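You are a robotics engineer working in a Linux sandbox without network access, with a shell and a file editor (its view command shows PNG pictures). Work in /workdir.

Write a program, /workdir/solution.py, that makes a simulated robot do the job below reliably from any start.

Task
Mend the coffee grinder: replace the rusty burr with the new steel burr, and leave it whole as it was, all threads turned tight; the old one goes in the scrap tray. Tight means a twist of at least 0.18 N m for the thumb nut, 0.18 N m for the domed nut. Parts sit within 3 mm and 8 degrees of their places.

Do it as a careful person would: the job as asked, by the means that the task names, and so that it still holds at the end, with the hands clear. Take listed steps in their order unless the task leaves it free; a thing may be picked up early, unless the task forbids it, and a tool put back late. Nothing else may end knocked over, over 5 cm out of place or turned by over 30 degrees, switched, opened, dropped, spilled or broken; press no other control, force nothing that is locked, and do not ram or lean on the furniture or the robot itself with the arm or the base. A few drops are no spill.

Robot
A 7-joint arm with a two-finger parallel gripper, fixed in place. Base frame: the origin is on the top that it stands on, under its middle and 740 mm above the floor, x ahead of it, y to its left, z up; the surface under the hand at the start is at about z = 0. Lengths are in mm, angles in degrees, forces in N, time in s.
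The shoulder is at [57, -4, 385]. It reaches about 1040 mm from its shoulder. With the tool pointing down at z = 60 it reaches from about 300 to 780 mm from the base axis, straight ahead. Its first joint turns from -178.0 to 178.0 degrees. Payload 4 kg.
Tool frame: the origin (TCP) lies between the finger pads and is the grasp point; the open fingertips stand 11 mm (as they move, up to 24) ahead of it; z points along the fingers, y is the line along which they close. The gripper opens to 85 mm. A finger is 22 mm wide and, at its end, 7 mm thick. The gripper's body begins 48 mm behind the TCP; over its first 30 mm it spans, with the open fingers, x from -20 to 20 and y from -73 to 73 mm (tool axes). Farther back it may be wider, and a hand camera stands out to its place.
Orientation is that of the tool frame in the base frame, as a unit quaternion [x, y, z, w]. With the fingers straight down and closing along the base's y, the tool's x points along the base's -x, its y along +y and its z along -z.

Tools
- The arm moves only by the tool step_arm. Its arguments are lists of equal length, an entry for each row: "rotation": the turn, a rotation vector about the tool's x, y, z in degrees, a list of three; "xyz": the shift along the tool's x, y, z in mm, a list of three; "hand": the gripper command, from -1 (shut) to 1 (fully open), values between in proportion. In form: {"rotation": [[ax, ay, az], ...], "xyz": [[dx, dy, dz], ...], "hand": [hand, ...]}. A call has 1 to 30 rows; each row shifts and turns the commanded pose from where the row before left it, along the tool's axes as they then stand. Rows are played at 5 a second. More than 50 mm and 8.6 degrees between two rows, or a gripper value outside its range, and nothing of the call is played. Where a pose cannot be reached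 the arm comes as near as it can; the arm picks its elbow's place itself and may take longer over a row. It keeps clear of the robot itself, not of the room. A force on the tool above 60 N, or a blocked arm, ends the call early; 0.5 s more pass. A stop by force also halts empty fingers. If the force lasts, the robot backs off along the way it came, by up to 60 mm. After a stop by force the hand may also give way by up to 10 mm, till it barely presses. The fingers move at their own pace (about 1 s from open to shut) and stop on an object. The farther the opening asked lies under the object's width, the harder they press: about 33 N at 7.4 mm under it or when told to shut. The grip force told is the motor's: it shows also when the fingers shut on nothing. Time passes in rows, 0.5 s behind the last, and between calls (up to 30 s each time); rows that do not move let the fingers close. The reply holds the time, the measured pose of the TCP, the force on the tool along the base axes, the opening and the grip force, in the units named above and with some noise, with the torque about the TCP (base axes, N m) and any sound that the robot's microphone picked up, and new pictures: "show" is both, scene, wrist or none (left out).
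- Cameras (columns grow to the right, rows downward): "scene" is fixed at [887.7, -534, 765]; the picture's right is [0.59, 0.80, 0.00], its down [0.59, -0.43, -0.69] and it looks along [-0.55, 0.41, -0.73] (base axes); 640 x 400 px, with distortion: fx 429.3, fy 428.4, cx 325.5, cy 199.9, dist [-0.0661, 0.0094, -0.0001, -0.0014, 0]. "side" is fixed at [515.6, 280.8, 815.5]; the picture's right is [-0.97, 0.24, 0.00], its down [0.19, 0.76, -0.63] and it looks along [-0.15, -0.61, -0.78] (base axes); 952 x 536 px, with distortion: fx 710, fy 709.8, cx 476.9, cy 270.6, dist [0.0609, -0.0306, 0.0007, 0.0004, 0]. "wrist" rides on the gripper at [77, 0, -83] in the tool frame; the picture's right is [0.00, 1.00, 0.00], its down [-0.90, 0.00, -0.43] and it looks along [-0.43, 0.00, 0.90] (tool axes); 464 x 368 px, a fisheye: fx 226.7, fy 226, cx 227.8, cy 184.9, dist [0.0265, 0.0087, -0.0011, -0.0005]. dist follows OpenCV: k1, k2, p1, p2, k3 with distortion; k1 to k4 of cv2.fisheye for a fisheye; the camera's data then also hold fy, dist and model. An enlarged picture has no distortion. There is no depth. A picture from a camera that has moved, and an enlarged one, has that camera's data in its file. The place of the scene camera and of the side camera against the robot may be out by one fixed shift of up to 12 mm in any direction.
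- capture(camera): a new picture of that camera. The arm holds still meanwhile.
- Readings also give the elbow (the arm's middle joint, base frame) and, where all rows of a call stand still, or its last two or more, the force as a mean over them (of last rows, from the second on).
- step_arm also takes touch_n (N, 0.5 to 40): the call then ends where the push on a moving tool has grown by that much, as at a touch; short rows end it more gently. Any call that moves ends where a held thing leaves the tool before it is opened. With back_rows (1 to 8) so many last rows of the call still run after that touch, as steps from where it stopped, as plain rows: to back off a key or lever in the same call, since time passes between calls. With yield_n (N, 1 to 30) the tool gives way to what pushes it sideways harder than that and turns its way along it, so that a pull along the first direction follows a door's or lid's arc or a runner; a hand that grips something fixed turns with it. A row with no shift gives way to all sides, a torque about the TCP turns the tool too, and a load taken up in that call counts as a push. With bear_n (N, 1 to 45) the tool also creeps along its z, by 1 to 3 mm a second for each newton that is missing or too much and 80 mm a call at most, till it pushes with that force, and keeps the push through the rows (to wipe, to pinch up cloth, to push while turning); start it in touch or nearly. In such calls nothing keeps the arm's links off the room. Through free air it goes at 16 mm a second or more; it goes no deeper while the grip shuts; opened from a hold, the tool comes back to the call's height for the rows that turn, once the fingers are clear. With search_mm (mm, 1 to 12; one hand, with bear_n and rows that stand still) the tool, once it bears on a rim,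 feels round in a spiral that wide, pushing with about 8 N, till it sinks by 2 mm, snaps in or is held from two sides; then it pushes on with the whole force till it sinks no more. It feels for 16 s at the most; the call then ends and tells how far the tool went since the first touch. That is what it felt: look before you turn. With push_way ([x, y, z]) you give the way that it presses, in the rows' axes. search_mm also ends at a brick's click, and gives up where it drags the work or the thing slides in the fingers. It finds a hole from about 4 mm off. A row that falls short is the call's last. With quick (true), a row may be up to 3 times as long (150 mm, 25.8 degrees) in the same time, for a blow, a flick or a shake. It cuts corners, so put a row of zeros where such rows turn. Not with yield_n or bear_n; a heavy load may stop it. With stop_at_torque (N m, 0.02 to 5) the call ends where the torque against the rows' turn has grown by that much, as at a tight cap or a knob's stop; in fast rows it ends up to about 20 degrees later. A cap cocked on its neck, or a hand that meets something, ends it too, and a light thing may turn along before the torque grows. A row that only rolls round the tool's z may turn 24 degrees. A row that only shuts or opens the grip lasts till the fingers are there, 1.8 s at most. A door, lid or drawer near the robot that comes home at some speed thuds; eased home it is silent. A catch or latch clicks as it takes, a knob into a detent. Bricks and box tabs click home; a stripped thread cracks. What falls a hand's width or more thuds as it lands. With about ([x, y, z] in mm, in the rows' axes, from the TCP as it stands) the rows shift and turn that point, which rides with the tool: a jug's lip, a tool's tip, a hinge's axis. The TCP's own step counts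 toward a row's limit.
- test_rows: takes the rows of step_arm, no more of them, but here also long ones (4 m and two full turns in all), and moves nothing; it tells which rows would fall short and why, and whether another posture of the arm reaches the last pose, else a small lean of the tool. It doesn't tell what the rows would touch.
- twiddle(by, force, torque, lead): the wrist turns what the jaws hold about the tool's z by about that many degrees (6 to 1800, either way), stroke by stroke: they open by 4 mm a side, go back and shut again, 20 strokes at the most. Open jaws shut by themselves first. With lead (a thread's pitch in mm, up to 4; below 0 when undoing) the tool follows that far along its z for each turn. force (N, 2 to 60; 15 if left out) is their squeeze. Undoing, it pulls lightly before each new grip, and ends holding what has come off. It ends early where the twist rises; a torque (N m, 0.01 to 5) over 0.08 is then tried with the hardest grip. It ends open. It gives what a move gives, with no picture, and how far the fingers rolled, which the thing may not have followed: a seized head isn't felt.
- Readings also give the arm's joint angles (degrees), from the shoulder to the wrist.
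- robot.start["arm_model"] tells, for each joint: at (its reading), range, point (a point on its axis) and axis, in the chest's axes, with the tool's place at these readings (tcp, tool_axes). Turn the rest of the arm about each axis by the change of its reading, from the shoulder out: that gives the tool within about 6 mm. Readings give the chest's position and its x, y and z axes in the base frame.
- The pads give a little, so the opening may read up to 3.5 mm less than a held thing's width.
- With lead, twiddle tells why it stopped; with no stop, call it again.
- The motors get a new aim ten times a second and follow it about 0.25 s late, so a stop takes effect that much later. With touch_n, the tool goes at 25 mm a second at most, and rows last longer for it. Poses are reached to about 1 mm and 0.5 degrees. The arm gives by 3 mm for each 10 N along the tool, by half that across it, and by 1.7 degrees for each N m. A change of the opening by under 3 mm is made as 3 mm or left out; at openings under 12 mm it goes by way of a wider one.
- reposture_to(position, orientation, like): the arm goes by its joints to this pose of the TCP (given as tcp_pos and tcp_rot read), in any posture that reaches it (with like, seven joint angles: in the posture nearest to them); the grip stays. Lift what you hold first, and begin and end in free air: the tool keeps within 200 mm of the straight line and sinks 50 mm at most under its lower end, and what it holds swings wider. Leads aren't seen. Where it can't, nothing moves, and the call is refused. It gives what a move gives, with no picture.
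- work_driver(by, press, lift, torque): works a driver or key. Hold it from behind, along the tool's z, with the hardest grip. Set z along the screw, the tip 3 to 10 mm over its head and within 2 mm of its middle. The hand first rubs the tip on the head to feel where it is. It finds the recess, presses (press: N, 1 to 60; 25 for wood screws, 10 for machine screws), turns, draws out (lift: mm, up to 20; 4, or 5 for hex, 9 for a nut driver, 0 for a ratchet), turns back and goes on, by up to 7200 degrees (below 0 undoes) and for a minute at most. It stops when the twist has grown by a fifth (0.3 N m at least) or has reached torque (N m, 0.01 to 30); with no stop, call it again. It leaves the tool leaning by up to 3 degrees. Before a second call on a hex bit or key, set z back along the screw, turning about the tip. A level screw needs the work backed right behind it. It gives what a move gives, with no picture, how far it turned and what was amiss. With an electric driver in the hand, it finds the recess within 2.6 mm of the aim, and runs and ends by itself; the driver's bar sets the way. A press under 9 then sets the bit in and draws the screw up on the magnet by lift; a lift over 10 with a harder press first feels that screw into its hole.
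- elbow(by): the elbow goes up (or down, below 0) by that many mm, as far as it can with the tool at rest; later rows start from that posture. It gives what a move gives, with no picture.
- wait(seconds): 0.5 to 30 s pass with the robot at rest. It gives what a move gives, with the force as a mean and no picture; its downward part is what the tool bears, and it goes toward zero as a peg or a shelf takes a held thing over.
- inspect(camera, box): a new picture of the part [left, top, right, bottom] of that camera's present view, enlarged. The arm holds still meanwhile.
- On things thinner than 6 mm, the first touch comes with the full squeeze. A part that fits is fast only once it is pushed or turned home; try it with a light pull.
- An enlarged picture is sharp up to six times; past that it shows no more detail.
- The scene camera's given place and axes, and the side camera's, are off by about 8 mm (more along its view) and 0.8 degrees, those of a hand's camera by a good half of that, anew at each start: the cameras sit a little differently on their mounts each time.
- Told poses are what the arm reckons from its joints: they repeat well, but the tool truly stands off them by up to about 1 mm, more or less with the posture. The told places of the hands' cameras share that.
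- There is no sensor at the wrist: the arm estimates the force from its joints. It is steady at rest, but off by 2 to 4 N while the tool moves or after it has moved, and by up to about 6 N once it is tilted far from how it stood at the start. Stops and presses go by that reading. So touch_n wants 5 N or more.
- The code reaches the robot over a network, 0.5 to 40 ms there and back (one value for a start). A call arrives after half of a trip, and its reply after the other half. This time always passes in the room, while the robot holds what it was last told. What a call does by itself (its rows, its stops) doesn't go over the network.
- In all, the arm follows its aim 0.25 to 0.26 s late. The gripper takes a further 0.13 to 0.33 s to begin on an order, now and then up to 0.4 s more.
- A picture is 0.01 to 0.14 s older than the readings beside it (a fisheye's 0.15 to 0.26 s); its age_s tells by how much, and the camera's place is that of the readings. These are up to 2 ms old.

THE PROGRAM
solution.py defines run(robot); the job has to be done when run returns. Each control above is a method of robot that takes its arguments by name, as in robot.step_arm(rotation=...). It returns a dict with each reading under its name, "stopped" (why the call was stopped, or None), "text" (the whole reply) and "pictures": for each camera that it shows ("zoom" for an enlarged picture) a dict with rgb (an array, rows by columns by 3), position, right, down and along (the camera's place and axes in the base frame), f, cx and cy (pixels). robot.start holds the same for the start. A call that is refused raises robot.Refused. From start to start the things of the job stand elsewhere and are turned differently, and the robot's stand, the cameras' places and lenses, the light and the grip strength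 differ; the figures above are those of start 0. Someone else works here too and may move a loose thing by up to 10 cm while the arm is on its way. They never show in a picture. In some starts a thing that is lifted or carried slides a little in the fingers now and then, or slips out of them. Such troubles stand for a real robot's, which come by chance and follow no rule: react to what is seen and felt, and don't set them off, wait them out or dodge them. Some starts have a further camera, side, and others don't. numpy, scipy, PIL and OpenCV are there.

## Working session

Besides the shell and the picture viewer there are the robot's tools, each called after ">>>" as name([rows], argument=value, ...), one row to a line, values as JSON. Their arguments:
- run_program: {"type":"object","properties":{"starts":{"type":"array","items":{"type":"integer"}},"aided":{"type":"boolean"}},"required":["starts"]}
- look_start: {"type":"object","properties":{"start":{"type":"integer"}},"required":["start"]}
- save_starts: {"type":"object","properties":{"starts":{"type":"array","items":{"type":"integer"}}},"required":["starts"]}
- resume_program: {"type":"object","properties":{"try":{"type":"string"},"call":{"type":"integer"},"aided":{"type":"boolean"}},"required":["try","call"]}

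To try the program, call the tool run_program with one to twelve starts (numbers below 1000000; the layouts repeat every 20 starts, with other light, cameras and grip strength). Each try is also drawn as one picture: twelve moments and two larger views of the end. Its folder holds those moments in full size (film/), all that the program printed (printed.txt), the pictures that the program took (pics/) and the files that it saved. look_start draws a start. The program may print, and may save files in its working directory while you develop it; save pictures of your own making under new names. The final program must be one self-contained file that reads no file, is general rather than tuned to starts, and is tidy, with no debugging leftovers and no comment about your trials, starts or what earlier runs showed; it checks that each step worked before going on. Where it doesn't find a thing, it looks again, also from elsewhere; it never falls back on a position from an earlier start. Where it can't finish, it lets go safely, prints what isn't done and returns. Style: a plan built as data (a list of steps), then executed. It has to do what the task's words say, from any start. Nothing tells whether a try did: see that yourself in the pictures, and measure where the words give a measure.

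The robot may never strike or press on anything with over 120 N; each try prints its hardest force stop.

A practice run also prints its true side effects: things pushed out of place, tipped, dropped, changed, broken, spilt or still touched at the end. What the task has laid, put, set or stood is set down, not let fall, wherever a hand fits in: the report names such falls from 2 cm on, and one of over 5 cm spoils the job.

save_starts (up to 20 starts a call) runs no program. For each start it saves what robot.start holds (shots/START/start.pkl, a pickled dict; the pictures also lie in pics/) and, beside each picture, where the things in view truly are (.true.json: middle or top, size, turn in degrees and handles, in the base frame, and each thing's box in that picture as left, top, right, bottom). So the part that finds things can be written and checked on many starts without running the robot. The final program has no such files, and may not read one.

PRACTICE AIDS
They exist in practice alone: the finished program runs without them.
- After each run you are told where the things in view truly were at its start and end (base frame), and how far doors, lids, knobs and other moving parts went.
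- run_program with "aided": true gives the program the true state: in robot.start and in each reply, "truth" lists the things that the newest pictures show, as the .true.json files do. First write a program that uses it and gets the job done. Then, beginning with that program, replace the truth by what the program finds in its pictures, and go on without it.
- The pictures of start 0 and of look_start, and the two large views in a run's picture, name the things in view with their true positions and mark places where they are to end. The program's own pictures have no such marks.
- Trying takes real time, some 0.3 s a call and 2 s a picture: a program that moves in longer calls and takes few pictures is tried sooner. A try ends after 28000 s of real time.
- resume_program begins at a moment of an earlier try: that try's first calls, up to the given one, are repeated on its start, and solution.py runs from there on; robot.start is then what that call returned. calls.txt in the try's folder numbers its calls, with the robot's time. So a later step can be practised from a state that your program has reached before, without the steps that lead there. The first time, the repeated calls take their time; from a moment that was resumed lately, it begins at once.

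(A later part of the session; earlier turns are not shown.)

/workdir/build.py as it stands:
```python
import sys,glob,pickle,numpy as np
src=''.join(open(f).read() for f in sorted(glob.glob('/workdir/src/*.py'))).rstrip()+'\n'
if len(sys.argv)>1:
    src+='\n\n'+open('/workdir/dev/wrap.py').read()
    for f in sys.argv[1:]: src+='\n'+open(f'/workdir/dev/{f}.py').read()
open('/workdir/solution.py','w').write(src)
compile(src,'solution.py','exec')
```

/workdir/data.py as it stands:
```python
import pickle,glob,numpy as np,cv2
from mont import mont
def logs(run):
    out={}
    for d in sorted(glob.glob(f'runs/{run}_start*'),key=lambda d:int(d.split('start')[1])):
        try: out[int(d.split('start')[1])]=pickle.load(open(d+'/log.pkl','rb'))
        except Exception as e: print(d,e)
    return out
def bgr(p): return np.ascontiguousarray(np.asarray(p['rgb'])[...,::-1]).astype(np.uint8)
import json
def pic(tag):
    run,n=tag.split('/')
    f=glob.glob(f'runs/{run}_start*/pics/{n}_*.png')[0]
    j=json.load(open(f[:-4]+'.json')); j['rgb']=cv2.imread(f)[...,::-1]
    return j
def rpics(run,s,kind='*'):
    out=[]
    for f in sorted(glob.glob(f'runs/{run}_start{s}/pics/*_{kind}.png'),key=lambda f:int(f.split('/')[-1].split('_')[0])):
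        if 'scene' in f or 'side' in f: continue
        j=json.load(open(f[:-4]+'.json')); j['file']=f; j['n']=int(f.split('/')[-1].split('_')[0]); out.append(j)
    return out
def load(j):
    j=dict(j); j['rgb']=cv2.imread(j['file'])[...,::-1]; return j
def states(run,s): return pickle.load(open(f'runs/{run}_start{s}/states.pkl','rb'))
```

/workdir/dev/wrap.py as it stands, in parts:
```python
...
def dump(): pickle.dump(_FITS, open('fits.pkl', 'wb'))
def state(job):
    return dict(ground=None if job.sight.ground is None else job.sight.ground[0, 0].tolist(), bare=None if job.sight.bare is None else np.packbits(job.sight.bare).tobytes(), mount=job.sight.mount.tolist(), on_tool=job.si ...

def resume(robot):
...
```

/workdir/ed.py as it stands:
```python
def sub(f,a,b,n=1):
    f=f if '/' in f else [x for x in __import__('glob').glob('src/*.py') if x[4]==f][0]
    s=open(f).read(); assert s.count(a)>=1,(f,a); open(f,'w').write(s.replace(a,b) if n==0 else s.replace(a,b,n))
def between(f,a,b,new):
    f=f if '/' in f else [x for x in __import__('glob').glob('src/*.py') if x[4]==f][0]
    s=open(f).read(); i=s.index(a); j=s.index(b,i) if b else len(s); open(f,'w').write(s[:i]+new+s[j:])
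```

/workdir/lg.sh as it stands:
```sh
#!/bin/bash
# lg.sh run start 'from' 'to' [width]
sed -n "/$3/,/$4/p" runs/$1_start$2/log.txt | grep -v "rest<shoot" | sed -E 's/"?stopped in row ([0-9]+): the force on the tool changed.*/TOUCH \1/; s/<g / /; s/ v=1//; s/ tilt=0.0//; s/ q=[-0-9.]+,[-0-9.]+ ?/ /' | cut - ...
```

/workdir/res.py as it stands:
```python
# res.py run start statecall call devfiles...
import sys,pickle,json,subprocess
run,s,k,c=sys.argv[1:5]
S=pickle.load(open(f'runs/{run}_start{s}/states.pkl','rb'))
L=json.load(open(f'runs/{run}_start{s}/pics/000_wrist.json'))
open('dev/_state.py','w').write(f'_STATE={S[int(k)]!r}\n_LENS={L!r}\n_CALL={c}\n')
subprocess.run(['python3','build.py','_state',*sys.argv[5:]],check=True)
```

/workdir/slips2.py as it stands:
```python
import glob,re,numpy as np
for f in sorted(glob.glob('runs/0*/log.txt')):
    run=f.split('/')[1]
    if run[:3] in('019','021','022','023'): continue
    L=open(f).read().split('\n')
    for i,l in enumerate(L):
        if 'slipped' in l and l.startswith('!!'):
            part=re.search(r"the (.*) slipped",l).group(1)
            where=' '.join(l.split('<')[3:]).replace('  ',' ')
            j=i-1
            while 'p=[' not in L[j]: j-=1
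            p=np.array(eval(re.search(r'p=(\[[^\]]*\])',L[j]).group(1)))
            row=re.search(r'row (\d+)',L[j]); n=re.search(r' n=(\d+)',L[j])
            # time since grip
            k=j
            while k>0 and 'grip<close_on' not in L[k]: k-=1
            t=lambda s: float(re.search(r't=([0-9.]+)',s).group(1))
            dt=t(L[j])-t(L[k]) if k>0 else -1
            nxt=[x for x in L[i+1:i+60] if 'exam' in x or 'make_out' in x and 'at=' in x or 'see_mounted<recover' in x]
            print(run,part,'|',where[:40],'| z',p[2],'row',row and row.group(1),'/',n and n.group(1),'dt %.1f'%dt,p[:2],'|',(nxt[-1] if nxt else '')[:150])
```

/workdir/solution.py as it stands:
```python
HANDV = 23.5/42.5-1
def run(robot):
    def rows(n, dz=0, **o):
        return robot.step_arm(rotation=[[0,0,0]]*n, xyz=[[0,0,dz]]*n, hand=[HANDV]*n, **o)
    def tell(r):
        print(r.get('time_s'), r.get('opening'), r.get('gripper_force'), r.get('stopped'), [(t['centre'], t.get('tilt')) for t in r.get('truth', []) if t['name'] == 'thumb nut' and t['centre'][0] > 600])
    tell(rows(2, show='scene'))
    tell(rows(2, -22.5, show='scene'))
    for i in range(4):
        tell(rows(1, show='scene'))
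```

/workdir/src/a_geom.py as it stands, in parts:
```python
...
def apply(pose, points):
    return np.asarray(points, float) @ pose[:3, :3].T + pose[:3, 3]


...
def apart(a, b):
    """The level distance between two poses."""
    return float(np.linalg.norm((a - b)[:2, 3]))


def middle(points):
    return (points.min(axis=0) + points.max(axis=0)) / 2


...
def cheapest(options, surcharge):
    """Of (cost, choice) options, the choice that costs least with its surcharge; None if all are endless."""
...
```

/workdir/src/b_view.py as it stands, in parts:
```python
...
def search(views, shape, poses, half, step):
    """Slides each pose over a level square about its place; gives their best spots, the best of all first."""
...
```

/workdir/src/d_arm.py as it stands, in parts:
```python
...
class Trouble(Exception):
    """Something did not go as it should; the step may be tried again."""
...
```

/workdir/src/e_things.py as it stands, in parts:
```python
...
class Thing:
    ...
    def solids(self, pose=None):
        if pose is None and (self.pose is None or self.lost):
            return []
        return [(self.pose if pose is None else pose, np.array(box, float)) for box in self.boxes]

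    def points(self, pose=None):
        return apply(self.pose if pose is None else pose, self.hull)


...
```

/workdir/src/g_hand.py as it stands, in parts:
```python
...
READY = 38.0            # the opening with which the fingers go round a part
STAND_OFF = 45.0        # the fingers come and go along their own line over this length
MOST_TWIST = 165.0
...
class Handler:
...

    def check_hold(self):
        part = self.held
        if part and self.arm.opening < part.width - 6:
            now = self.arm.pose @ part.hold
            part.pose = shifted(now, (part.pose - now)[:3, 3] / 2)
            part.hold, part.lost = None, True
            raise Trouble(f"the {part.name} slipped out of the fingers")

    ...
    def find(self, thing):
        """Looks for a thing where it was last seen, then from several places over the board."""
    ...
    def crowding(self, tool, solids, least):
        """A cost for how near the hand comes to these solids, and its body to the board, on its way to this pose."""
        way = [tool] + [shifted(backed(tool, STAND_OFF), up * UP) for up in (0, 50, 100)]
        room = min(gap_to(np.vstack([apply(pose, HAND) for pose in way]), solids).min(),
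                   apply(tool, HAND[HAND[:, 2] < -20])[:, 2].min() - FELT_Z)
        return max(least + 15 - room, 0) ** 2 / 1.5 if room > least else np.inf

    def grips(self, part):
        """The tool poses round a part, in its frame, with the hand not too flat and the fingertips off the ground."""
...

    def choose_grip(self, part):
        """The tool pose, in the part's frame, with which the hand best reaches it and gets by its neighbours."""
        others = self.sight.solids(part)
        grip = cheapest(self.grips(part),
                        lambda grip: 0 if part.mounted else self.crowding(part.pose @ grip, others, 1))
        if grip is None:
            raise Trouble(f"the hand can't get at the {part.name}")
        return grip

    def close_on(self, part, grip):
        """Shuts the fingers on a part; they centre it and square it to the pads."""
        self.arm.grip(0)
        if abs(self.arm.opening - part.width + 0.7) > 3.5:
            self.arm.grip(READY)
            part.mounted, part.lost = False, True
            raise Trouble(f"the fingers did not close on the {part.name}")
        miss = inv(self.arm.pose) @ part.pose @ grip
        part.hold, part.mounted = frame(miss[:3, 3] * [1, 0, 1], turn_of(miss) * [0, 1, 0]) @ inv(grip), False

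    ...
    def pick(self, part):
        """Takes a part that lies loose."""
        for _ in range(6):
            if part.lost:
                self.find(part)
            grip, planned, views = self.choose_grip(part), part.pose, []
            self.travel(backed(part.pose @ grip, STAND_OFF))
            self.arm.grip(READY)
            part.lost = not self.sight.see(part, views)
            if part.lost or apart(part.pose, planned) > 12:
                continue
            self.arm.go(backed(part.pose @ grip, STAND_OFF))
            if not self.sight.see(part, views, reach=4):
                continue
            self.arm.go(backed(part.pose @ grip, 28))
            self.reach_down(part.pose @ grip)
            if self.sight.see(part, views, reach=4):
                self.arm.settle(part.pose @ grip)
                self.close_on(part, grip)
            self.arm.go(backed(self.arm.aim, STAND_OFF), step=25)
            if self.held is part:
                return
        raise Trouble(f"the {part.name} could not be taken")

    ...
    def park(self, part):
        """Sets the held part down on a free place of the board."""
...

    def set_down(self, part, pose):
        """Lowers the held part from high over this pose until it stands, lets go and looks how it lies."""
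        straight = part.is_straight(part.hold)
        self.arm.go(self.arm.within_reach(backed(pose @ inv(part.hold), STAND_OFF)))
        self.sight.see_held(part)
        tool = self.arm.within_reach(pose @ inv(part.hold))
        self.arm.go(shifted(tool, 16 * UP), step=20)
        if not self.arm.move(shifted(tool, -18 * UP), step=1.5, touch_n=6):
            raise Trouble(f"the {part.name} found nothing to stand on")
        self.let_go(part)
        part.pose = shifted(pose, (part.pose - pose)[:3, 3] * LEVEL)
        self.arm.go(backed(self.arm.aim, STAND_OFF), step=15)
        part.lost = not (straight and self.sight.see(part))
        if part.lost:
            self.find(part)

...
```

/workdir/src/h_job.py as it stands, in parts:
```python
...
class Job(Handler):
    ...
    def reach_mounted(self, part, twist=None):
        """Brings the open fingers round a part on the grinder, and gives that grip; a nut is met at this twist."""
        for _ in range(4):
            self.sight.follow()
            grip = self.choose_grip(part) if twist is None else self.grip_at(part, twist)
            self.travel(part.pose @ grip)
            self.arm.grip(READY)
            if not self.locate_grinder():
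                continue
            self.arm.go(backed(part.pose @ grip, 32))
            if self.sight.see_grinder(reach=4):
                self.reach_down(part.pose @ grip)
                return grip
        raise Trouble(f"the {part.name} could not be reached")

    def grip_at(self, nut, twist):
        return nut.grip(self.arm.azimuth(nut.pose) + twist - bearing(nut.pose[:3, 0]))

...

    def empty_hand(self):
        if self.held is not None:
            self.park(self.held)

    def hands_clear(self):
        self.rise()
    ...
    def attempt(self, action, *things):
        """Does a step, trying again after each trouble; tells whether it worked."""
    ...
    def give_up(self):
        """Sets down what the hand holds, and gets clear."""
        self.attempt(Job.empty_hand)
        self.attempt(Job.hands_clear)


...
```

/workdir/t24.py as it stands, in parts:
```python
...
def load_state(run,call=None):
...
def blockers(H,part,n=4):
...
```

```bash
cd /workdir && python3 - <<'E'
import glob,re,collections,numpy as np
D=collections.defaultdict(list)
for f in glob.glob('runs/02[0-4]_*/log.txt')+glob.glob('runs/019_*/log.txt'):
    cur=None
    for l in open(f):
        if l.startswith('=='): cur=next((n for n in ('domed','thumb','crank','bridge','burr') if n in l),None)
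        if 'grip<close_on' in l:
            o=float(re.search(r' o=([0-9.]+)',l).group(1))
            if o<36: D[cur].append(o)
for k,v in D.items(): print(k,len(v),np.round(np.percentile(v,[0,2,10,50,90,98,100]),1), sorted(v)[:4])
E
cat src/c_shapes.py | sed -n 60,175p
```

```text
domed 74 [24.8 24.8 24.8 25.5 26.  26.  26.1] [24.8, 24.8, 24.8, 24.8]
crank 69 [21.6 21.8 22.  22.  22.1 24.1 24.1] [21.6, 21.8, 21.9, 21.9]
thumb 110 [24.3 24.8 24.8 25.5 26.  26.  26. ] [24.3, 24.4, 24.8, 24.8]
bridge 54 [21.8 21.9 22.  22.  22.1 22.1 22.1] [21.8, 21.9, 21.9, 22.0]
burr 55 [20.7 20.7 20.8 21.6 22.  22.1 22.1] [20.7, 20.7, 20.8, 20.8]
None 2 [22. 22. 22. 22. 22. 22. 22.] [22.0, 22.0]
def ball(eye, centre, radius, tone):
    way = unit(eye - centre)
    dip = radius / np.linalg.norm(eye - centre)
    first = unit(np.cross(way, [0.6, 0.8, 0.0]))
    a = np.linspace(0, 2 * np.pi, 48, endpoint=False)[:, None]
    out = first * np.cos(a) + np.cross(way, first) * np.sin(a)
    return centre + radius * (dip * way + np.sqrt(1 - dip ** 2) * out), np.cross(way, out), out, tone


def oblong(low, high, z, tone, gap=2.0):
    """The four edges of a level rectangle: two along x, then two along y."""
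    (x0, y0), (x1, y1) = low, high
    return [line((x0, y0, z), (x1, y0, z), (0, -1, 0), tone, gap), line((x0, y1, z), (x1, y1, z), (0, 1, 0), tone, gap),
            line((x0, y0, z), (x0, y1, z), (-1, 0, 0), tone, gap), line((x1, y0, z), (x1, y1, z), (1, 0, 0), tone, gap)]


def block(eye, low, high, tone, gap=2.0):
    """The edges in the silhouette of a box."""
    bounds, pieces = np.array([low, high], float), []
    for axes in ([1, 2], [0, 2], [0, 1]):
        for sides in np.ndindex(2, 2):
            ends, normals = bounds.copy(), np.eye(3)[axes] * (2 * np.array(sides)[:, None] - 1)
            ends[:, axes] = bounds[sides, axes]
            if np.prod(facing(eye, ends[0], normals)) < 0 and np.any(ends[0] != ends[1]):
                pieces.append(line(*ends, normals.sum(axis=0), tone, gap))
    return pieces


def nearest_face(eye, box, tone):
    """The edges of that long face of a box which looks most toward the eye."""
    bounds = np.array(box, float)
    axis = 1 + np.argmax(np.abs(eye - middle(bounds))[1:])
    bounds[:, axis] = np.clip(eye[axis], *bounds[:, axis])
    return block(eye, *bounds, tone, 2.0)


def open_pads_shape(eye):
    """The finger pads in the tool frame, with the gripper fully open."""
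    pieces = []
    for k in (-1, 1):
        pieces += [line((-11, k * 42.75, -24), (-11, k * 42.75, 3), (0, -k, 0), "dark", 0.7),
                   line((11, k * 49.25, -25), (11, k * 49.25, 4), (0, k, 0), "any", 0.7),
                   line((11, k * 44.1, -25), (11, k * 44.1, 4), (0, -k, 0), "light", 0.7),
                   line((-5, k * 42.5, 10.3), (5, k * 42.5, 10.3), UP, "dark", 0.5),
                   line((11, k * 44.5, -26.7), (11, k * 49, -26.7), -UP, "light", 0.2),
                   line((9, k * 43.3, 9.95), (9, k * 48.5, 9.95), UP, "dark", 0.2)]
    return pieces


def grinder_shape(eye):
    """The bowl's rim, and the edges of the top plate that the bowl does not hide."""
    pieces = [ring(eye, 52.5, 97, "blue"), ring(eye, 48.8, 97, "dark")]
    for points, along, outward, tone in block(eye, (-75, -64, 63.3), (75, 64, 66.5), "any", 4.0):
        at_rim = points + (eye - points) * (97 - points[:, 2:]) / (eye[2] - points[:, 2:])
        clear = np.hypot(at_rim[:, 0], at_rim[:, 1]) > 54
        pieces.append((points[clear], along[clear], outward[clear], tone))
    return pieces


def from_above(eye, z):
    return angle_between(eye - z * UP, UP) < 55


def nut_underside(eye):
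    """The hole and the neck's rim, which tell a nut that lies upside down."""
    return [ring(eye, 4, 0, "dark", when=lambda face: face(0, -1) > 0.5),
            ring(eye, 8, 0, "any", when=lambda face: (face(0, -1) > 0.5) & (face(1, 0) > 0))]


def thumb_nut_shape(eye):
    return [*lathe(eye, THUMB_NUT, "gold"), *nut_underside(eye), ring(eye, 3.2, 15, "any"),
            ring(eye, 13.2, 15, "light", when=lambda face: (face(0, 1) > 0.5) & (face(1, 0) > 0))]


def domed_nut_shape(eye):
    return [*lathe(eye, DOMED_NUT, "dark"), *nut_underside(eye)]


def burr_shape(eye, tone="light"):
    if not from_above(eye, 42):
        return [*lathe(eye, BURR, "any"), ring(eye, 6.1, 0, "any", when=lambda face: face(0, -1) > 0.3),
                ring(eye, 19.6, 0, "any", when=lambda face: (face(0, -1) > 0) & (face(1, 0) > 0)),
                ring(eye, 11.05, 23, "any", when=lambda face: face(1, 0) > 0.3)]
    return [ring(eye, 11.05, 42, tone), ring(eye, 6.1, 42, "dark"),
            ring(eye, 11.05, 23, "any", when=lambda face: face(1, 0) > 0.1),
            ring(eye, 19.6, 0.3, "any", when=lambda face: face(1, 0) > -0.1)]


def rusty_burr_shape(eye):
    return burr_shape(eye, "any")


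def bridge_shape(eye):
    return [*block(eye, (-76, -11, 0), (76, 11, 12), "dark", 2.5), ring(eye, 6.5, 12, "any"),
            ring(eye, 3.75, 12, "any", -STUD_X), ring(eye, 3.75, 12, "any", STUD_X)]


def crank_arm_shape(eye):
    return [*oblong((14, -6.85), (56, 6.85), 24.7, "any")[:2], ball(eye, KNOB, 12, "any")]


def crank_shape(eye):
    if from_above(eye, 25):
        return [*crank_arm_shape(eye), *oblong((-11, -11), (11, 11), 25, "any", 1.2)[:3],
                *oblong((-4.7, -4.7), (4.7, 4.7), 25, "dark", 1.2)]
    hole = oblong((-4.7, -4.7), (4.7, 4.7), 0, "dark", 1.2) if from_above(-eye, 0) else []
    knob = silhouette(eye, [ball(eye, KNOB, 12, "any")], lambda p: box_distance(p, np.eye(4), ARM) < 0)
    return [*nearest_face(eye, HUB, "any"), *nearest_face(eye, ARM, "any"), *hole, *knob]


def tray_shape(eye):
    return oblong((-45, -45), (45, 45), 23, "red", 3.0)[:2] + oblong((-55, -35), (55, 35), 23, "red", 3.0)[2:]
```

```bash
cd /workdir && cat > /tmp/e1.py <<'E'
from ed import *
sub('g','''STAND_OFF = 45.0 ''','''SQUEEZE = 4.0           # a part is carried with the opening set this far under its width
STAND_OFF = 45.0 ''')
sub('g','''        if part and self.arm.opening < part.width - 6:''','''        if part and not self.grips_something(part):''')
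sub('g','''    def check_hold(self):
''','''    def grips_something(self, part):
        return self.arm.opening > part.width - SQUEEZE + 1.3

    def check_hold(self):
''')
sub('g','''        """Shuts the fingers on a part; they centre it and square it to the pads."""
        self.arm.grip(0)
        if abs(self.arm.opening - part.width + 0.7) > 3.5:''','''        """Closes the fingers on a part; they centre it and square it to the pads."""
        self.arm.grip(part.width - SQUEEZE)
        if not self.grips_something(part) or self.arm.opening > part.width + 2.8:''')
between('g','    def choose_grip(self, part):','    def close_on(','''    def best_grip(self, part, *gone):
        """The tool pose, in the part's frame, with which the hand best gets by its neighbours; or None."""
        others = self.sight.solids(part, *gone)
        return cheapest(self.grips(part),
                        lambda grip: 0 if part.mounted else self.crowding(part.pose @ grip, others, 1))

    def make_room(self, part):
        """Moves away a loose neighbour that keeps the hand from a part."""
        for other in self.sight.parts:
            if other is part or other.mounted or other.lost or apart(other.pose, part.pose) > 150:
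                continue
            if self.best_grip(part, other) is not None and self.best_grip(other) is not None:
                self.pick(other)
                return self.park(other)
        part.lost = True
        raise Trouble(f"the hand can't get at the {part.name}")

''')
sub('g','''        """Takes a part that lies loose."""
        for _ in range(6):
            if part.lost:
                self.find(part)
            grip, planned, views = self.choose_grip(part), part.pose, []
''','''        """Takes a part that lies loose."""
        self.empty_hand()
        for _ in range(6):
            if part.lost:
                self.find(part)
            grip, planned, views = self.best_grip(part), part.pose, []
            if grip is None:
                self.make_room(part)
                continue
''')
sub('h','self.choose_grip(part)','self.best_grip(part)')
sub('h','''    def empty_hand(self):
        if self.held is not None:
            self.park(self.held)

''','')
sub('g','''    def set_down(self, part, pose):''','''    def empty_hand(self):
        if self.held is not None:
            self.park(self.held)

    def set_down(self, part, pose):''')
E
cat ed.py; PYTHONPATH=/workdir python3 /tmp/e1.py; diff -r src src_024.bak | head -120; cat devv.py
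```

```text
def sub(f,a,b,n=1):
    f=f if '/' in f else [x for x in __import__('glob').glob('src/*.py') if x[4]==f][0]
    s=open(f).read(); assert s.count(a)>=1,(f,a); open(f,'w').write(s.replace(a,b) if n==0 else s.replace(a,b,n))
def between(f,a,b,new):
    f=f if '/' in f else [x for x in __import__('glob').glob('src/*.py') if x[4]==f][0]
    s=open(f).read(); i=s.index(a); j=s.index(b,i) if b else len(s); open(f,'w').write(s[:i]+new+s[j:])
diff -r src/g_hand.py src_024.bak/g_hand.py
4d3
< SQUEEZE = 4.0           # a part is carried with the opening set this far under its width
35,37d33
<     def grips_something(self, part):
<         return self.arm.opening > part.width - SQUEEZE + 1.3
< 
40c36
<         if part and not self.grips_something(part):
---
>         if part and self.arm.opening < part.width - 6:
139,142c135,138
<     def best_grip(self, part, *gone):
<         """The tool pose, in the part's frame, with which the hand best gets by its neighbours; or None."""
<         others = self.sight.solids(part, *gone)
<         return cheapest(self.grips(part),
---
>     def choose_grip(self, part):
>         """The tool pose, in the part's frame, with which the hand best reaches it and gets by its neighbours."""
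>         others = self.sight.solids(part)
>         grip = cheapest(self.grips(part),
144,154c140,142
< 
<     def make_room(self, part):
<         """Moves away a loose neighbour that keeps the hand from a part."""
<         for other in self.sight.parts:
<             if other is part or other.mounted or other.lost or apart(other.pose, part.pose) > 150:
<                 continue
<             if self.best_grip(part, other) is not None and self.best_grip(other) is not None:
<                 self.pick(other)
<                 return self.park(other)
<         part.lost = True
<         raise Trouble(f"the hand can't get at the {part.name}")
---
>         if grip is None:
>             raise Trouble(f"the hand can't get at the {part.name}")
>         return grip
157,159c145,147
<         """Closes the fingers on a part; they centre it and square it to the pads."""
<         self.arm.grip(part.width - SQUEEZE)
<         if not self.grips_something(part) or self.arm.opening > part.width + 2.8:
---
>         """Shuts the fingers on a part; they centre it and square it to the pads."""
>         self.arm.grip(0)
>         if abs(self.arm.opening - part.width + 0.7) > 3.5:
174d161
<         self.empty_hand()
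178,181c165
<             grip, planned, views = self.best_grip(part), part.pose, []
<             if grip is None:
<                 self.make_room(part)
<                 continue
---
>             grip, planned, views = self.choose_grip(part), part.pose, []
254,257d237
< 
<     def empty_hand(self):
<         if self.held is not None:
<             self.park(self.held)
diff -r src/h_job.py src_024.bak/h_job.py
64c64
<             grip = self.best_grip(part) if twist is None else self.grip_at(part, twist)
---
>             grip = self.choose_grip(part) if twist is None else self.grip_at(part, twist)
303a304,307
> 
>     def empty_hand(self):
>         if self.held is not None:
>             self.park(self.held)
import glob
exec(''.join(open(f).read() for f in sorted(glob.glob('/workdir/src/*.py'))),globals())
from data import *
def draw(view,items,k=2,im=None,mask=False):
    if im is None:
        im=cv2.resize(view.rgb[...,::-1].astype(np.uint8),None,fx=k,fy=k,interpolation=cv2.INTER_CUBIC)
        if mask:
            for pose,(lo,hi) in view.blocks:
                c=np.array([[x,y,z] for x in (lo[0],hi[0]) for y in (lo[1],hi[1]) for z in (lo[2],hi[2])])
                for i in range(8):
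                    for b in (1,2,4):
                        if not i&b:
                            P=apply(pose,np.linspace(c[i],c[i|b],12)); P=P[(P-view.eye)@view.pose[:3,2]>3]
                            if len(P)>1: cv2.polylines(im,[np.clip((view.project(P)+.5)*k,-9999,9999).astype(np.int32)],False,(255,0,255),1)
    for shape,pose in items:
        o=Outline(shape,view,pose)
        if not len(o.points): continue
        st,pl=o.edges(3)
        ok=np.max(st*(np.abs(pl)<1.3),axis=1)>0.12
        for p,g in zip(o.pixels,ok):
            q=(p+0.5)*k-0.5
            cv2.circle(im,(int(q[0]*16),int(q[1]*16)),20,(0,255,0) if g else (0,0,255),-1,cv2.LINE_AA,4)
    return im
def ortho(view,pose,z,half,res=0.25):
    g=np.arange(-half,half,res); X,Y=np.meshgrid(g,-g)
    P=apply(pose,np.stack([X,Y,0*X+z],-1))
    return view.sample(view.project(P))[...,::-1].astype(np.uint8).copy()
```

```bash
cd /workdir && cat > /tmp/e2.py <<'E'
from ed import *
sub('h','''else self.grip_at(part, twist)
            self.travel''','''else self.grip_at(part, twist)
            if grip is None:
                break
            self.travel''')
E
PYTHONPATH=/workdir python3 /tmp/e2.py; python3 - <<'E'
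from t24 import *
H=load_state('024_start46',837)
p=H.things['second thumb nut']; c=H.things['crank']
print(H.best_grip(p), H.best_grip(p,c) is not None, H.best_grip(c))
blockers(H,c,6)
print(np.round(apply(inv(c.pose),middle(p.points())),1))
E
```

```text
[0, 94, 210, 241, 356, 373, 483, 511, 540, 577, 617, 780, 801, 833, 834, 835, 836, 837]
None True [[ 2.08464763e-17  1.00000000e+00  1.17780792e-16  7.20000000e+01]
 [ 1.00000000e+00 -9.33229632e-17  9.01795681e-19  1.13686838e-13]
 [ 2.60700154e-17  1.24634853e-16 -1.00000000e+00  5.80000000e+01]
 [ 0.00000000e+00  0.00000000e+00  0.00000000e+00  1.00000000e+00]]
   ((np.float64(43.4), 'second thumb nut', 0, np.int64(0), [14.0, -35.0, 10.0]), 178, 18)
   ((np.float64(43.4), 'second thumb nut', 0, np.int64(0), [-14.0, 35.0, 10.0]), 185, 18)
   ((np.float64(42.2), 'second thumb nut', 0, np.int64(0), [14.0, -35.0, 10.0]), 178, 17)
   ((np.float64(42.2), 'second thumb nut', 0, np.int64(0), [12.0, -27.0, 23.0]), 149, 20)
   ((np.float64(42.2), 'second thumb nut', 0, np.int64(0), [-12.0, 27.0, 23.0]), 156, 20)
   ((np.float64(42.2), 'second thumb nut', 0, np.int64(0), [-14.0, 35.0, 10.0]), 185, 17)
[-0.4 24.7  9.2]
```

```bash
cd /workdir && cat > dev/rest.py <<'E'
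def run(robot):
    job = resume(robot)
    try:
        for action, *names in PLAN[_FROM:_TO]:
            if not job.attempt(action, *(job.things[name] for name in names)):
                job.give_up(); print('gave up', action.__name__, names); break
    except Exception:
        log(traceback.format_exc()); print(traceback.format_exc()[-600:])
    _STATES[_N[0]] = state(job)
    print(_N, job.arm.reading['time_s']); pickle.dump(_STATES, open('states.pkl', 'wb')); dump()
E
echo "_FROM,_TO=10,12" > dev/_span.py; python3 res.py 024 46 833 833 _span full rest
```

```text
(no output)
```

>>> resume_program(try="024_start46", call=833)

```text
start 46: the program ran to its end; ended at 1492 s after 271 calls; force stops 0; side effects: none; picture: runs/027_start46/film.png
truly, at the start (base frame, mm): new steel burr middle [403.0, -122.0, 30.0], turned 156.0 degrees; bridge bar middle [430.0, 5.0, 119.0], turned 0.0 degrees; grinder crank middle [430.0, -32.0, 150.0], turned 0.0 degrees; thumb nut middle [368.0, 5.0, 132.0], turned 0.0 degrees; thumb nut middle [492.0, 5.0, 132.0], turned 0.0 degrees; domed nut middle [430.0, 5.0, 160.0], turned 0.0 degrees; rusty burr middle [430.0, 5.0, 90.0], turned 0.0 degrees; mend scrap top [602.0, 25.0, 13.0], turned -4.0 degrees; blue coffee grinder middle [430.0, 5.0, 85.0], turned 0.0 degrees; grey project board middle [430.0, -15.0, 5.0], turned 0.0 degrees
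truly, at the end (base frame, mm): new steel burr middle [429.0, 2.0, 90.0], turned 176.0 degrees; bridge bar middle [429.0, 2.0, 119.0], turned 0.0 degrees; grinder crank middle [428.0, -35.0, 150.0], turned 0.0 degrees; thumb nut middle [367.0, 2.0, 132.0], turned 38.0 degrees; thumb nut middle [491.0, 2.0, 132.0], turned -139.0 degrees; domed nut middle [300.0, 116.0, 19.0], turned -77.0 degrees; rusty burr middle [603.0, 23.0, 34.0], turned -4.0 degrees; mend scrap top [602.0, 25.0, 13.0], turned -4.0 degrees; blue coffee grinder middle [429.0, 2.0, 85.0], turned 0.0 degrees; grey project board middle [430.0, -15.0, 5.0], turned 0.0 degrees; scrap tray middle [602.0, 25.0, 21.0], turned -4.0 degrees
[1104, 60] 1492.2
```

```bash
cd /workdir && python3 build.py full
```

```text
(no output)
```

>>> run_program(starts=[44,46,47,29,16,34,40,55])

```text
start 44: the program ran to its end; ended at 1504 s after 1186 calls; force stops 0; side effects: none; picture: runs/028_start44/film.png
truly, at the start (base frame, mm): new steel burr middle [538.0, -187.0, 30.0], turned -167.0 degrees; bridge bar middle [654.0, 25.0, 119.0], turned 45.0 degrees; grinder crank middle [680.0, -1.0, 150.0], turned 45.0 degrees; thumb nut middle [610.0, -19.0, 132.0], turned 45.0 degrees; thumb nut middle [698.0, 69.0, 132.0], turned 45.0 degrees; domed nut middle [654.0, 25.0, 160.0], turned 45.0 degrees; rusty burr middle [654.0, 25.0, 90.0], turned 45.0 degrees; mend scrap top [762.0, 161.0, 13.0], turned 41.0 degrees
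truly, at the end (base frame, mm): new steel burr middle [657.0, 23.0, 90.0], turned -147.0 degrees; bridge bar middle [657.0, 22.0, 119.0], turned 45.0 degrees; grinder crank middle [682.0, -3.0, 150.0], turned 45.0 degrees; thumb nut middle [613.0, -22.0, 132.0], turned -43.0 degrees; thumb nut middle [700.0, 66.0, 132.0], turned -10.0 degrees; domed nut middle [656.0, 22.0, 160.0], turned -112.0 degrees; rusty burr middle [753.0, 150.0, 34.0], turned 52.0 degrees; mend scrap top [763.0, 160.0, 13.0], turned 41.0 degrees; blue coffee grinder middle [656.0, 22.0, 85.0], turned 45.0 degrees; grey project board middle [670.0, 10.0, 5.0], turned 45.0 degrees; scrap tray middle [763.0, 160.0, 21.0], turned 41.0 degrees
Trouble: the rusty burr slipped out of the fingers.
The grinder is mended.
[1186, 265] 1504.2

start 46: the program ran to its end; ended at 1482 s after 1200 calls; force stops 0; side effects: none; picture: runs/028_start46/film.png
truly, at the start (base frame, mm): new steel burr middle [403.0, -122.0, 30.0], turned 156.0 degrees; bridge bar middle [430.0, 5.0, 119.0], turned 0.0 degrees; grinder crank middle [430.0, -32.0, 150.0], turned 0.0 degrees; thumb nut middle [368.0, 5.0, 132.0], turned 0.0 degrees; thumb nut middle [492.0, 5.0, 132.0], turned 0.0 degrees; domed nut middle [430.0, 5.0, 160.0], turned 0.0 degrees; rusty burr middle [430.0, 5.0, 90.0], turned 0.0 degrees; mend scrap top [602.0, 25.0, 13.0], turned -4.0 degrees; blue coffee grinder middle [430.0, 5.0, 85.0], turned 0.0 degrees; grey project board middle [430.0, -15.0, 5.0], turned 0.0 degrees
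truly, at the end (base frame, mm): new steel burr middle [429.0, 5.0, 90.0], turned 177.0 degrees; bridge bar middle [429.0, 5.0, 119.0], turned -1.0 degrees; grinder crank middle [427.0, -31.0, 150.0], turned -1.0 degrees; thumb nut middle [366.0, 6.0, 132.0], turned -142.0 degrees; thumb nut middle [490.0, 3.0, 132.0], turned -133.0 degrees; domed nut middle [428.0, 5.0, 160.0], turned -146.0 degrees; rusty burr middle [603.0, 23.0, 34.0], turned -4.0 degrees; mend scrap top [602.0, 25.0, 13.0], turned -4.0 degrees; blue coffee grinder middle [428.0, 5.0, 85.0], turned -1.0 degrees; grey project board middle [430.0, -15.0, 5.0], turned 0.0 degrees; scrap tray middle [602.0, 25.0, 21.0], turned -4.0 degrees
The grinder is mended.
[1200, 260] 1481.6

start 47: the program ran to its end; ended at 1468 s after 1162 calls; force stops 0; side effects: none; picture: runs/028_start47/film.png
truly, at the start (base frame, mm): new steel burr middle [564.0, -66.0, 30.0], turned 79.0 degrees; bridge bar middle [654.0, 25.0, 119.0], turned 45.0 degrees; grinder crank middle [680.0, -1.0, 150.0], turned 45.0 degrees; thumb nut middle [610.0, -19.0, 132.0], turned 45.0 degrees; thumb nut middle [698.0, 69.0, 132.0], turned 45.0 degrees; domed nut middle [654.0, 25.0, 160.0], turned 45.0 degrees; rusty burr middle [654.0, 25.0, 90.0], turned 45.0 degrees; mend scrap top [771.0, 126.0, 13.0], turned 43.0 degrees; blue coffee grinder middle [654.0, 25.0, 85.0], turned 45.0 degrees
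truly, at the end (base frame, mm): new steel burr middle [654.0, 24.0, 90.0], turned 82.0 degrees; bridge bar middle [655.0, 25.0, 119.0], turned 46.0 degrees; grinder crank middle [680.0, -1.0, 150.0], turned 45.0 degrees; thumb nut middle [611.0, -20.0, 132.0], turned -102.0 degrees; thumb nut middle [698.0, 69.0, 132.0], turned -10.0 degrees; domed nut middle [654.0, 24.0, 160.0], turned -94.0 degrees; rusty burr middle [762.0, 116.0, 34.0], turned 63.0 degrees; mend scrap top [771.0, 126.0, 13.0], turned 43.0 degrees; blue coffee grinder middle [654.0, 24.0, 85.0], turned 45.0 degrees; grey project board middle [669.0, 11.0, 5.0], turned 45.0 degrees; scrap tray middle [771.0, 126.0, 21.0], turned 43.0 degrees
The grinder is mended.
[1162, 260] 1468.4

start 29: the program ran to its end; ended at 8123 s after 2793 calls; force stops 0; side effects: none; picture: runs/028_start29/film.png
truly, at the start (base frame, mm): new steel burr middle [587.0, -75.0, 30.0], turned -130.0 degrees; bridge bar middle [654.0, 25.0, 119.0], turned 45.0 degrees; grinder crank middle [680.0, -1.0, 150.0], turned 45.0 degrees; thumb nut middle [610.0, -19.0, 132.0], turned 45.0 degrees; thumb nut middle [698.0, 69.0, 132.0], turned 45.0 degrees; domed nut middle [654.0, 25.0, 160.0], turned 45.0 degrees; rusty burr middle [654.0, 25.0, 90.0], turned 45.0 degrees; mend scrap top [761.0, 161.0, 13.0], turned 41.0 degrees; blue coffee grinder middle [654.0, 25.0, 85.0], turned 45.0 degrees; grey project board middle [668.0, 11.0, 5.0], turned 45.0 degrees; scrap tray middle [761.0, 161.0, 21.0], turned 41.0 degrees
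truly, at the end (base frame, mm): new steel burr middle [658.0, 15.0, 90.0], turned -119.0 degrees; bridge bar middle [658.0, 16.0, 119.0], turned 46.0 degrees; grinder crank middle [617.0, -109.0, 21.0], turned -43.0 degrees; thumb nut middle [615.0, -29.0, 132.0], turned -92.0 degrees; thumb nut middle [700.0, 60.0, 132.0], turned -56.0 degrees; domed nut middle [505.0, -68.0, 19.0], turned -99.0 degrees; rusty burr middle [718.0, 246.0, 30.0], turned 52.0 degrees; mend scrap top [762.0, 159.0, 13.0], turned 41.0 degrees; blue coffee grinder middle [658.0, 16.0, 85.0], turned 46.0 degrees; grey project board middle [669.0, 9.0, 5.0], turned 45.0 degrees; scrap tray middle [762.0, 159.0, 21.0], turned 41.0 degrees
Trouble: the crank slipped out of the fingers.
Trouble: the crank could not be stood up.
Trouble: the crank slipped out of the fingers.
Trouble: the crank slipped out of the fingers.
Trouble: the hand can't get at the crank.
Trouble: the crank could not be stood up.
Not done: put on crank; put on domed nut; check scrapped rusty burr; check seated first thumb nut, second thumb nut, crank, domed nut; hands clear.
[2793, 390] 8123.2

start 16: the program ran to its end; ended at 1502 s after 1225 calls; force stops 0; side effects: none; picture: runs/028_start16/film.png
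truly, at the start (base frame, mm): new steel burr middle [300.0, -31.0, 30.0], turned 73.0 degrees; bridge bar middle [430.0, -95.0, 119.0], turned 0.0 degrees; grinder crank middle [430.0, -132.0, 150.0], turned 0.0 degrees; thumb nut middle [368.0, -95.0, 132.0], turned 0.0 degrees; thumb nut middle [492.0, -95.0, 132.0], turned 0.0 degrees; domed nut middle [430.0, -95.0, 160.0], turned 0.0 degrees; rusty burr middle [430.0, -95.0, 90.0], turned 0.0 degrees; mend scrap top [602.0, -75.0, 13.0], turned -4.0 degrees; blue coffee grinder middle [430.0, -95.0, 85.0], turned 0.0 degrees; scrap tray middle [602.0, -75.0, 21.0], turned -4.0 degrees; grey project board middle [430.0, -115.0, 5.0], turned 0.0 degrees
truly, at the end (base frame, mm): new steel burr middle [424.0, -93.0, 90.0], turned 73.0 degrees; bridge bar middle [423.0, -93.0, 119.0], turned 1.0 degrees; grinder crank middle [424.0, -128.0, 150.0], turned 1.0 degrees; thumb nut middle [361.0, -93.0, 132.0], turned -114.0 degrees; thumb nut middle [485.0, -92.0, 132.0], turned -114.0 degrees; domed nut middle [423.0, -92.0, 160.0], turned -115.0 degrees; rusty burr middle [603.0, -76.0, 34.0], turned 15.0 degrees; mend scrap top [602.0, -74.0, 13.0], turned -4.0 degrees; blue coffee grinder middle [423.0, -92.0, 85.0], turned 1.0 degrees; grey project board middle [430.0, -114.0, 5.0], turned 0.0 degrees; scrap tray middle [602.0, -74.0, 21.0], turned -4.0 degrees
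Trouble: the second thumb nut slipped out of the fingers.
Trouble: the bridge slipped out of the fingers.
The grinder is mended.
[1225, 267] 1502.1

start 34: the program ran to its end; ended at 1451 s after 1161 calls; force stops 0; side effects: none; picture: runs/028_start34/film.png
truly, at the start (base frame, mm): new steel burr middle [498.0, -182.0, 30.0], turned 51.0 degrees; bridge bar middle [583.0, 25.0, 119.0], turned 45.0 degrees; grinder crank middle [609.0, -1.0, 150.0], turned 45.0 degrees; thumb nut middle [540.0, -19.0, 132.0], turned 45.0 degrees; thumb nut middle [627.0, 69.0, 132.0], turned 45.0 degrees; domed nut middle [583.0, 25.0, 160.0], turned 45.0 degrees; rusty burr middle [583.0, 25.0, 90.0], turned 45.0 degrees; mend scrap top [691.0, 161.0, 13.0], turned 41.0 degrees
truly, at the end (base frame, mm): new steel burr middle [586.0, 24.0, 90.0], turned 82.0 degrees; bridge bar middle [586.0, 24.0, 119.0], turned 45.0 degrees; grinder crank middle [611.0, -2.0, 150.0], turned 45.0 degrees; thumb nut middle [542.0, -20.0, 132.0], turned -102.0 degrees; thumb nut middle [630.0, 67.0, 132.0], turned -12.0 degrees; domed nut middle [586.0, 23.0, 160.0], turned -101.0 degrees; rusty burr middle [693.0, 160.0, 34.0], turned 61.0 degrees; mend scrap top [693.0, 160.0, 13.0], turned 41.0 degrees; blue coffee grinder middle [586.0, 23.0, 85.0], turned 45.0 degrees; grey project board middle [599.0, 10.0, 5.0], turned 45.0 degrees; scrap tray middle [693.0, 160.0, 21.0], turned 41.0 degrees
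The grinder is mended.
[1161, 265] 1451.2

start 40: the program ran to its end; ended at 1432 s after 1158 calls; force stops 0; side effects: none; picture: runs/028_start40/film.png
truly, at the start (base frame, mm): new steel burr middle [359.0, -217.0, 30.0], turned 147.0 degrees; bridge bar middle [480.0, -195.0, 119.0], turned 0.0 degrees; grinder crank middle [480.0, -232.0, 150.0], turned 0.0 degrees; thumb nut middle [418.0, -195.0, 132.0], turned 0.0 degrees; thumb nut middle [542.0, -195.0, 132.0], turned 0.0 degrees; domed nut middle [480.0, -195.0, 160.0], turned 0.0 degrees; rusty burr middle [480.0, -195.0, 90.0], turned 0.0 degrees; mend scrap top [652.0, -175.0, 13.0], turned -4.0 degrees; blue coffee grinder middle [480.0, -195.0, 85.0], turned 0.0 degrees; grey project board middle [480.0, -215.0, 5.0], turned 0.0 degrees; scrap tray middle [652.0, -175.0, 21.0], turned -4.0 degrees
truly, at the end (base frame, mm): new steel burr middle [477.0, -190.0, 90.0], turned 169.0 degrees; bridge bar middle [478.0, -191.0, 119.0], turned -1.0 degrees; grinder crank middle [477.0, -227.0, 150.0], turned -1.0 degrees; thumb nut middle [415.0, -189.0, 132.0], turned -150.0 degrees; thumb nut middle [539.0, -192.0, 132.0], turned -121.0 degrees; domed nut middle [477.0, -191.0, 160.0], turned -143.0 degrees; rusty burr middle [656.0, -170.0, 34.0], turned 20.0 degrees; mend scrap top [653.0, -173.0, 13.0], turned -4.0 degrees; blue coffee grinder middle [477.0, -191.0, 85.0], turned -1.0 degrees; grey project board middle [481.0, -213.0, 5.0], turned 0.0 degrees; scrap tray middle [653.0, -173.0, 21.0], turned -4.0 degrees
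Trouble: the first thumb nut slipped out of the fingers.
The grinder is mended.
[1158, 259] 1432.1

start 55: the program ran to its end; ended at 1583 s after 1236 calls; force stops 0; side effects: none; picture: runs/028_start55/film.png
truly, at the start (base frame, mm): new steel burr middle [576.0, -87.0, 30.0], turned -175.0 degrees; bridge bar middle [654.0, 25.0, 119.0], turned 45.0 degrees; grinder crank middle [680.0, -1.0, 150.0], turned 45.0 degrees; thumb nut middle [610.0, -19.0, 132.0], turned 45.0 degrees; thumb nut middle [698.0, 69.0, 132.0], turned 45.0 degrees; domed nut middle [654.0, 25.0, 160.0], turned 45.0 degrees; rusty burr middle [654.0, 25.0, 90.0], turned 45.0 degrees; mend scrap top [761.0, 161.0, 13.0], turned 41.0 degrees; blue coffee grinder middle [654.0, 25.0, 85.0], turned 45.0 degrees; grey project board middle [668.0, 11.0, 5.0], turned 45.0 degrees
truly, at the end (base frame, mm): new steel burr middle [656.0, 23.0, 90.0], turned -169.0 degrees; bridge bar middle [657.0, 24.0, 119.0], turned 45.0 degrees; grinder crank middle [682.0, -1.0, 150.0], turned 45.0 degrees; thumb nut middle [613.0, -20.0, 132.0], turned -94.0 degrees; thumb nut middle [700.0, 68.0, 132.0], turned -12.0 degrees; domed nut middle [656.0, 24.0, 160.0], turned -97.0 degrees; rusty burr middle [750.0, 150.0, 34.0], turned 61.0 degrees; mend scrap top [763.0, 160.0, 13.0], turned 41.0 degrees; blue coffee grinder middle [656.0, 24.0, 85.0], turned 45.0 degrees; grey project board middle [670.0, 10.0, 5.0], turned 45.0 degrees; scrap tray middle [763.0, 160.0, 21.0], turned 41.0 degrees
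Trouble: the crank slipped out of the fingers.
The grinder is mended.
[1236, 273] 1582.6
```

```bash
cd /workdir && python3 slips2.py | grep ^028; grep -n "==\|!!" runs/028_start29/log.txt | cut -c1-150; ./lg.sh 028 29 "== scrap" "== put_on new" 200 | tail -22
```

```text
028_start16 second thumb nut |  move  go  travel  park  take_off  g | z 206.6 row 8 / 8 dt 8.2 [ 441.9 -243.9] |    exam second thumb nut [436.0,-238.0] 3 0.88 ([435.0,-237.0,16.0],0)
028_start16 bridge |  move  go  pick  fetch  put_on  g | z 80.7 row 2 / 2 dt 1.0 [ 562.5 -204.4] |    exam bridge [563.0,-206.0] 3 0.92 ([563.0,-206.0,15.0],0)
028_start29 crank |  move  go  rise  travel  slide_on  put_o | z 212.3 row 6 / 6 dt 2.7 [ 660.4 -145.3] |    exam crank [652.0,-185.0] 3 0.66 ([651.0,-185.0,18.0],90)
028_start29 crank |  move  go  pick  fetch  put_on  g | z 78.0 row 2 / 2 dt 1.1 [ 634.3 -140.6] |    exam crank [615.0,-114.0] 3 0.62 ([615.0,-114.0,19.0],90)
028_start29 crank |  move  go  pick  fetch  put_on  g | z 80.7 row 2 / 2 dt 1.1 [572.2 -90.3] |    exam crank [613.0,-110.0] 3 0.6 ([612.0,-109.0,18.0],90)
028_start40 first thumb nut |  move  go  travel  park  take_off  g | z 207.4 row 5 / 7 dt 5.6 [ 510.3 -288.3] |    exam first thumb nut [606.0,-263.0] 3 0.86 ([605.0,-263.0,16.0],0)
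028_start44 rusty burr |  move  lift_off  scrap  g | z 161.9 row 12 / 26 dt 2.6 [654.7  23.2] |    fit#107 see_mounted<recover_fallen<scrap rusty_burr v=1 q=0.98 x=[-0.66,-0.43,-0.78] at=[654.27,22.38,68.29] yaw=45.6 tilt=0.0 
028_start55 crank |  move  go  pick  fetch  put_on  g | z 82.0 row 2 / 2 dt 1.2 [ 655.6 -133.1] |    exam crank [656.0,-165.0] 3 0.97 ([656.0,-166.0,28.0],16)
1:== survey call 0
43:== take_off domed nut call 50
152:== take_off crank call 158
182:== take_off first thumb nut call 187
308:== take_off second thumb nut call 312
429:== take_off bridge call 432
459:== scrap rusty burr call 461
488:== put_on new burr call 487
536:== put_on bridge call 531
585:== put_on first thumb nut call 576
757:== put_on second thumb nut call 744
931:== put_on crank call 914
949:!! Trouble('the crank slipped out of the fingers') check_hold < call < rows < move < go < rise < travel < slide_on < put_on < g
951:== put_on crank call 929
1399:!! Trouble('the crank could not be stood up') fetch < put_on < g
1401:== put_on crank call 1393
1483:!! Trouble('the crank slipped out of the fingers') check_hold < call < rows < move < go < pick < fetch < put_on < g
1486:== put_on crank call 1481
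1831:!! Trouble('the crank slipped out of the fingers') check_hold < call < rows < move < go < pick < fetch < put_on < g
1834:== put_on crank call 1843
2281:!! Trouble("the hand can't get at the crank") make_room < pick < fetch < put_on < g
2283:== put_on crank call 2318
2733:!! Trouble('the crank could not be stood up') fetch < put_on < g
463 t=700.9 go<travel<reach_mounted n=6  p=[657.5,15.9,204.5] h=1.0 l=[0.1,0.2] F=[0.4,-1.3,0.0] T=0.0 o=38.1 
464 t=701.8 grip<reach_mounted<lift_off n=2  p=[656.6,15.3,204.9] h=1.3 l=[0.1,0.0] F=[-0.2,-0.3,0.3] T=0.0 o=37.5 
   fit#103 see_grinder<locate_grinder<reach_mounted grinder q=0.94 x=[0.41,-0.43,0.1,-0.16] at=[657.62,16.02,-0.31] yaw=46.1 
467 t=703.8 go<reach_mounted<lift_off n=2  p=[658.0,15.9,150.5] h=1.3 l=[0.1,-0.1] F=[-1.2,-1.5,0.3] T=-0.01 o=37.5 
   fit#104 see_grinder<reach_mounted<lift_off grinder q=0.92 x=[-0.07,-0.19,0.17,0.04] at=[657.7,15.84,-0.13] yaw=46.1 
470 t=706.8 reach_down<reach_mounted<lift_off n=7 {'touch_n': 9} p=[657.8,15.7,118.4] h=1.1 l=[0.1,-0.1] F=[-0.5,0.4,1.8] T=0.06 o=37.5 
   fit#105 see_grinder<lift_off<scrap grinder q=0.90 x=[-0.13,0.06,-0.08,0.01] at=[657.57,15.79,-0.22] yaw=46.1 
473 t=709.9 grip<close_on<lift_off n=2  p=[657.9,15.6,118.9] h=1.3 l=[0.1,-0.2] F=[-0.4,0.3,1.9] T=0.05 o=21.6 
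474 t=715.6 lift_off<scrap n=26 {'touch_n': 12} p=[657.6,16.7,218.2] h=1.3 l=[0.1,-0.2] F=[0.9,-1.3,-1.0] T=0.09 o=21.6 
475 t=716.5 go<rise<travel n=1  p=[657.7,15.9,232.0] h=1.3 l=[0.1,-0.2] F=[1.0,0.8,-0.2] T=-0.01 o=21.6 
476 t=718.8 go<travel<scrap n=8  p=[761.9,159.8,231.2] h=15.5 l=[1.3,-6.0] F=[-0.2,-0.6,-3.7] T=0.04 o=21.6 
   fit#106 see<scrap tray q=1.00 x=[-3.6,-1.28,-0.49,0.0] at=[759.48,156.47,1.42] yaw=40.8 
   fit#107 see<scrap tray q=1.00 x=[-0.01,0.0,-0.06,-0.0] at=[759.47,156.47,1.36] yaw=40.8 
479 t=721.2 go<set_down<scrap n=3  p=[760.7,159.2,98.7] h=15.9 l=[0.3,-2.0] F=[-0.8,-0.9,-3.0] T=0.01 o=21.6 
   fit#108 see_held<set_down<scrap rusty_burr q=0.95 x=[-0.3,-0.45,-0.55,-0.39] at=[762.79,159.6,49.94] yaw=60.9 tilt=2.3 hold=[-0.86,0.44,50.66]
482 t=723.2 go<set_down<scrap n=2  p=[763.5,161.0,74.1] h=15.9 l=[0.8,-3.8] F=[-2.0,-1.6,-1.6] T=0.12 o=21.6 
483 t=726.3 set_down<scrap n=24 {'touch_n': 6} p=[763.7,161.0,62.5] h=15.8 l=[0.8,-3.8] F=[-0.5,-2.3,1.0] T=0.06 o=21.6 [TOUCH 13
484 t=727.6 grip<let_go<set_down n=2  p=[763.7,161.0,62.4] h=15.8 l=[0.8,-3.8] F=[-0.8,-2.3,0.3] T=0.05 o=38.1 
485 t=728.9 go<set_down<scrap n=4  p=[760.3,160.3,108.4] h=15.8 l=[0.8,-3.9] F=[-0.6,-1.2,-1.6] T=-0.03 o=38.1 
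   fit#109 see<set_down<scrap rusty_burr q=0.98 x=[-1.27,2.08,6.07] at=[763.95,160.92,11.98] yaw=60.8 
   fit#110 see<set_down<scrap rusty_burr q=0.99 x=[0.08,-0.08,0.26] at=[764.05,160.95,12.23] yaw=60.8 
== put_on new burr call 487
```

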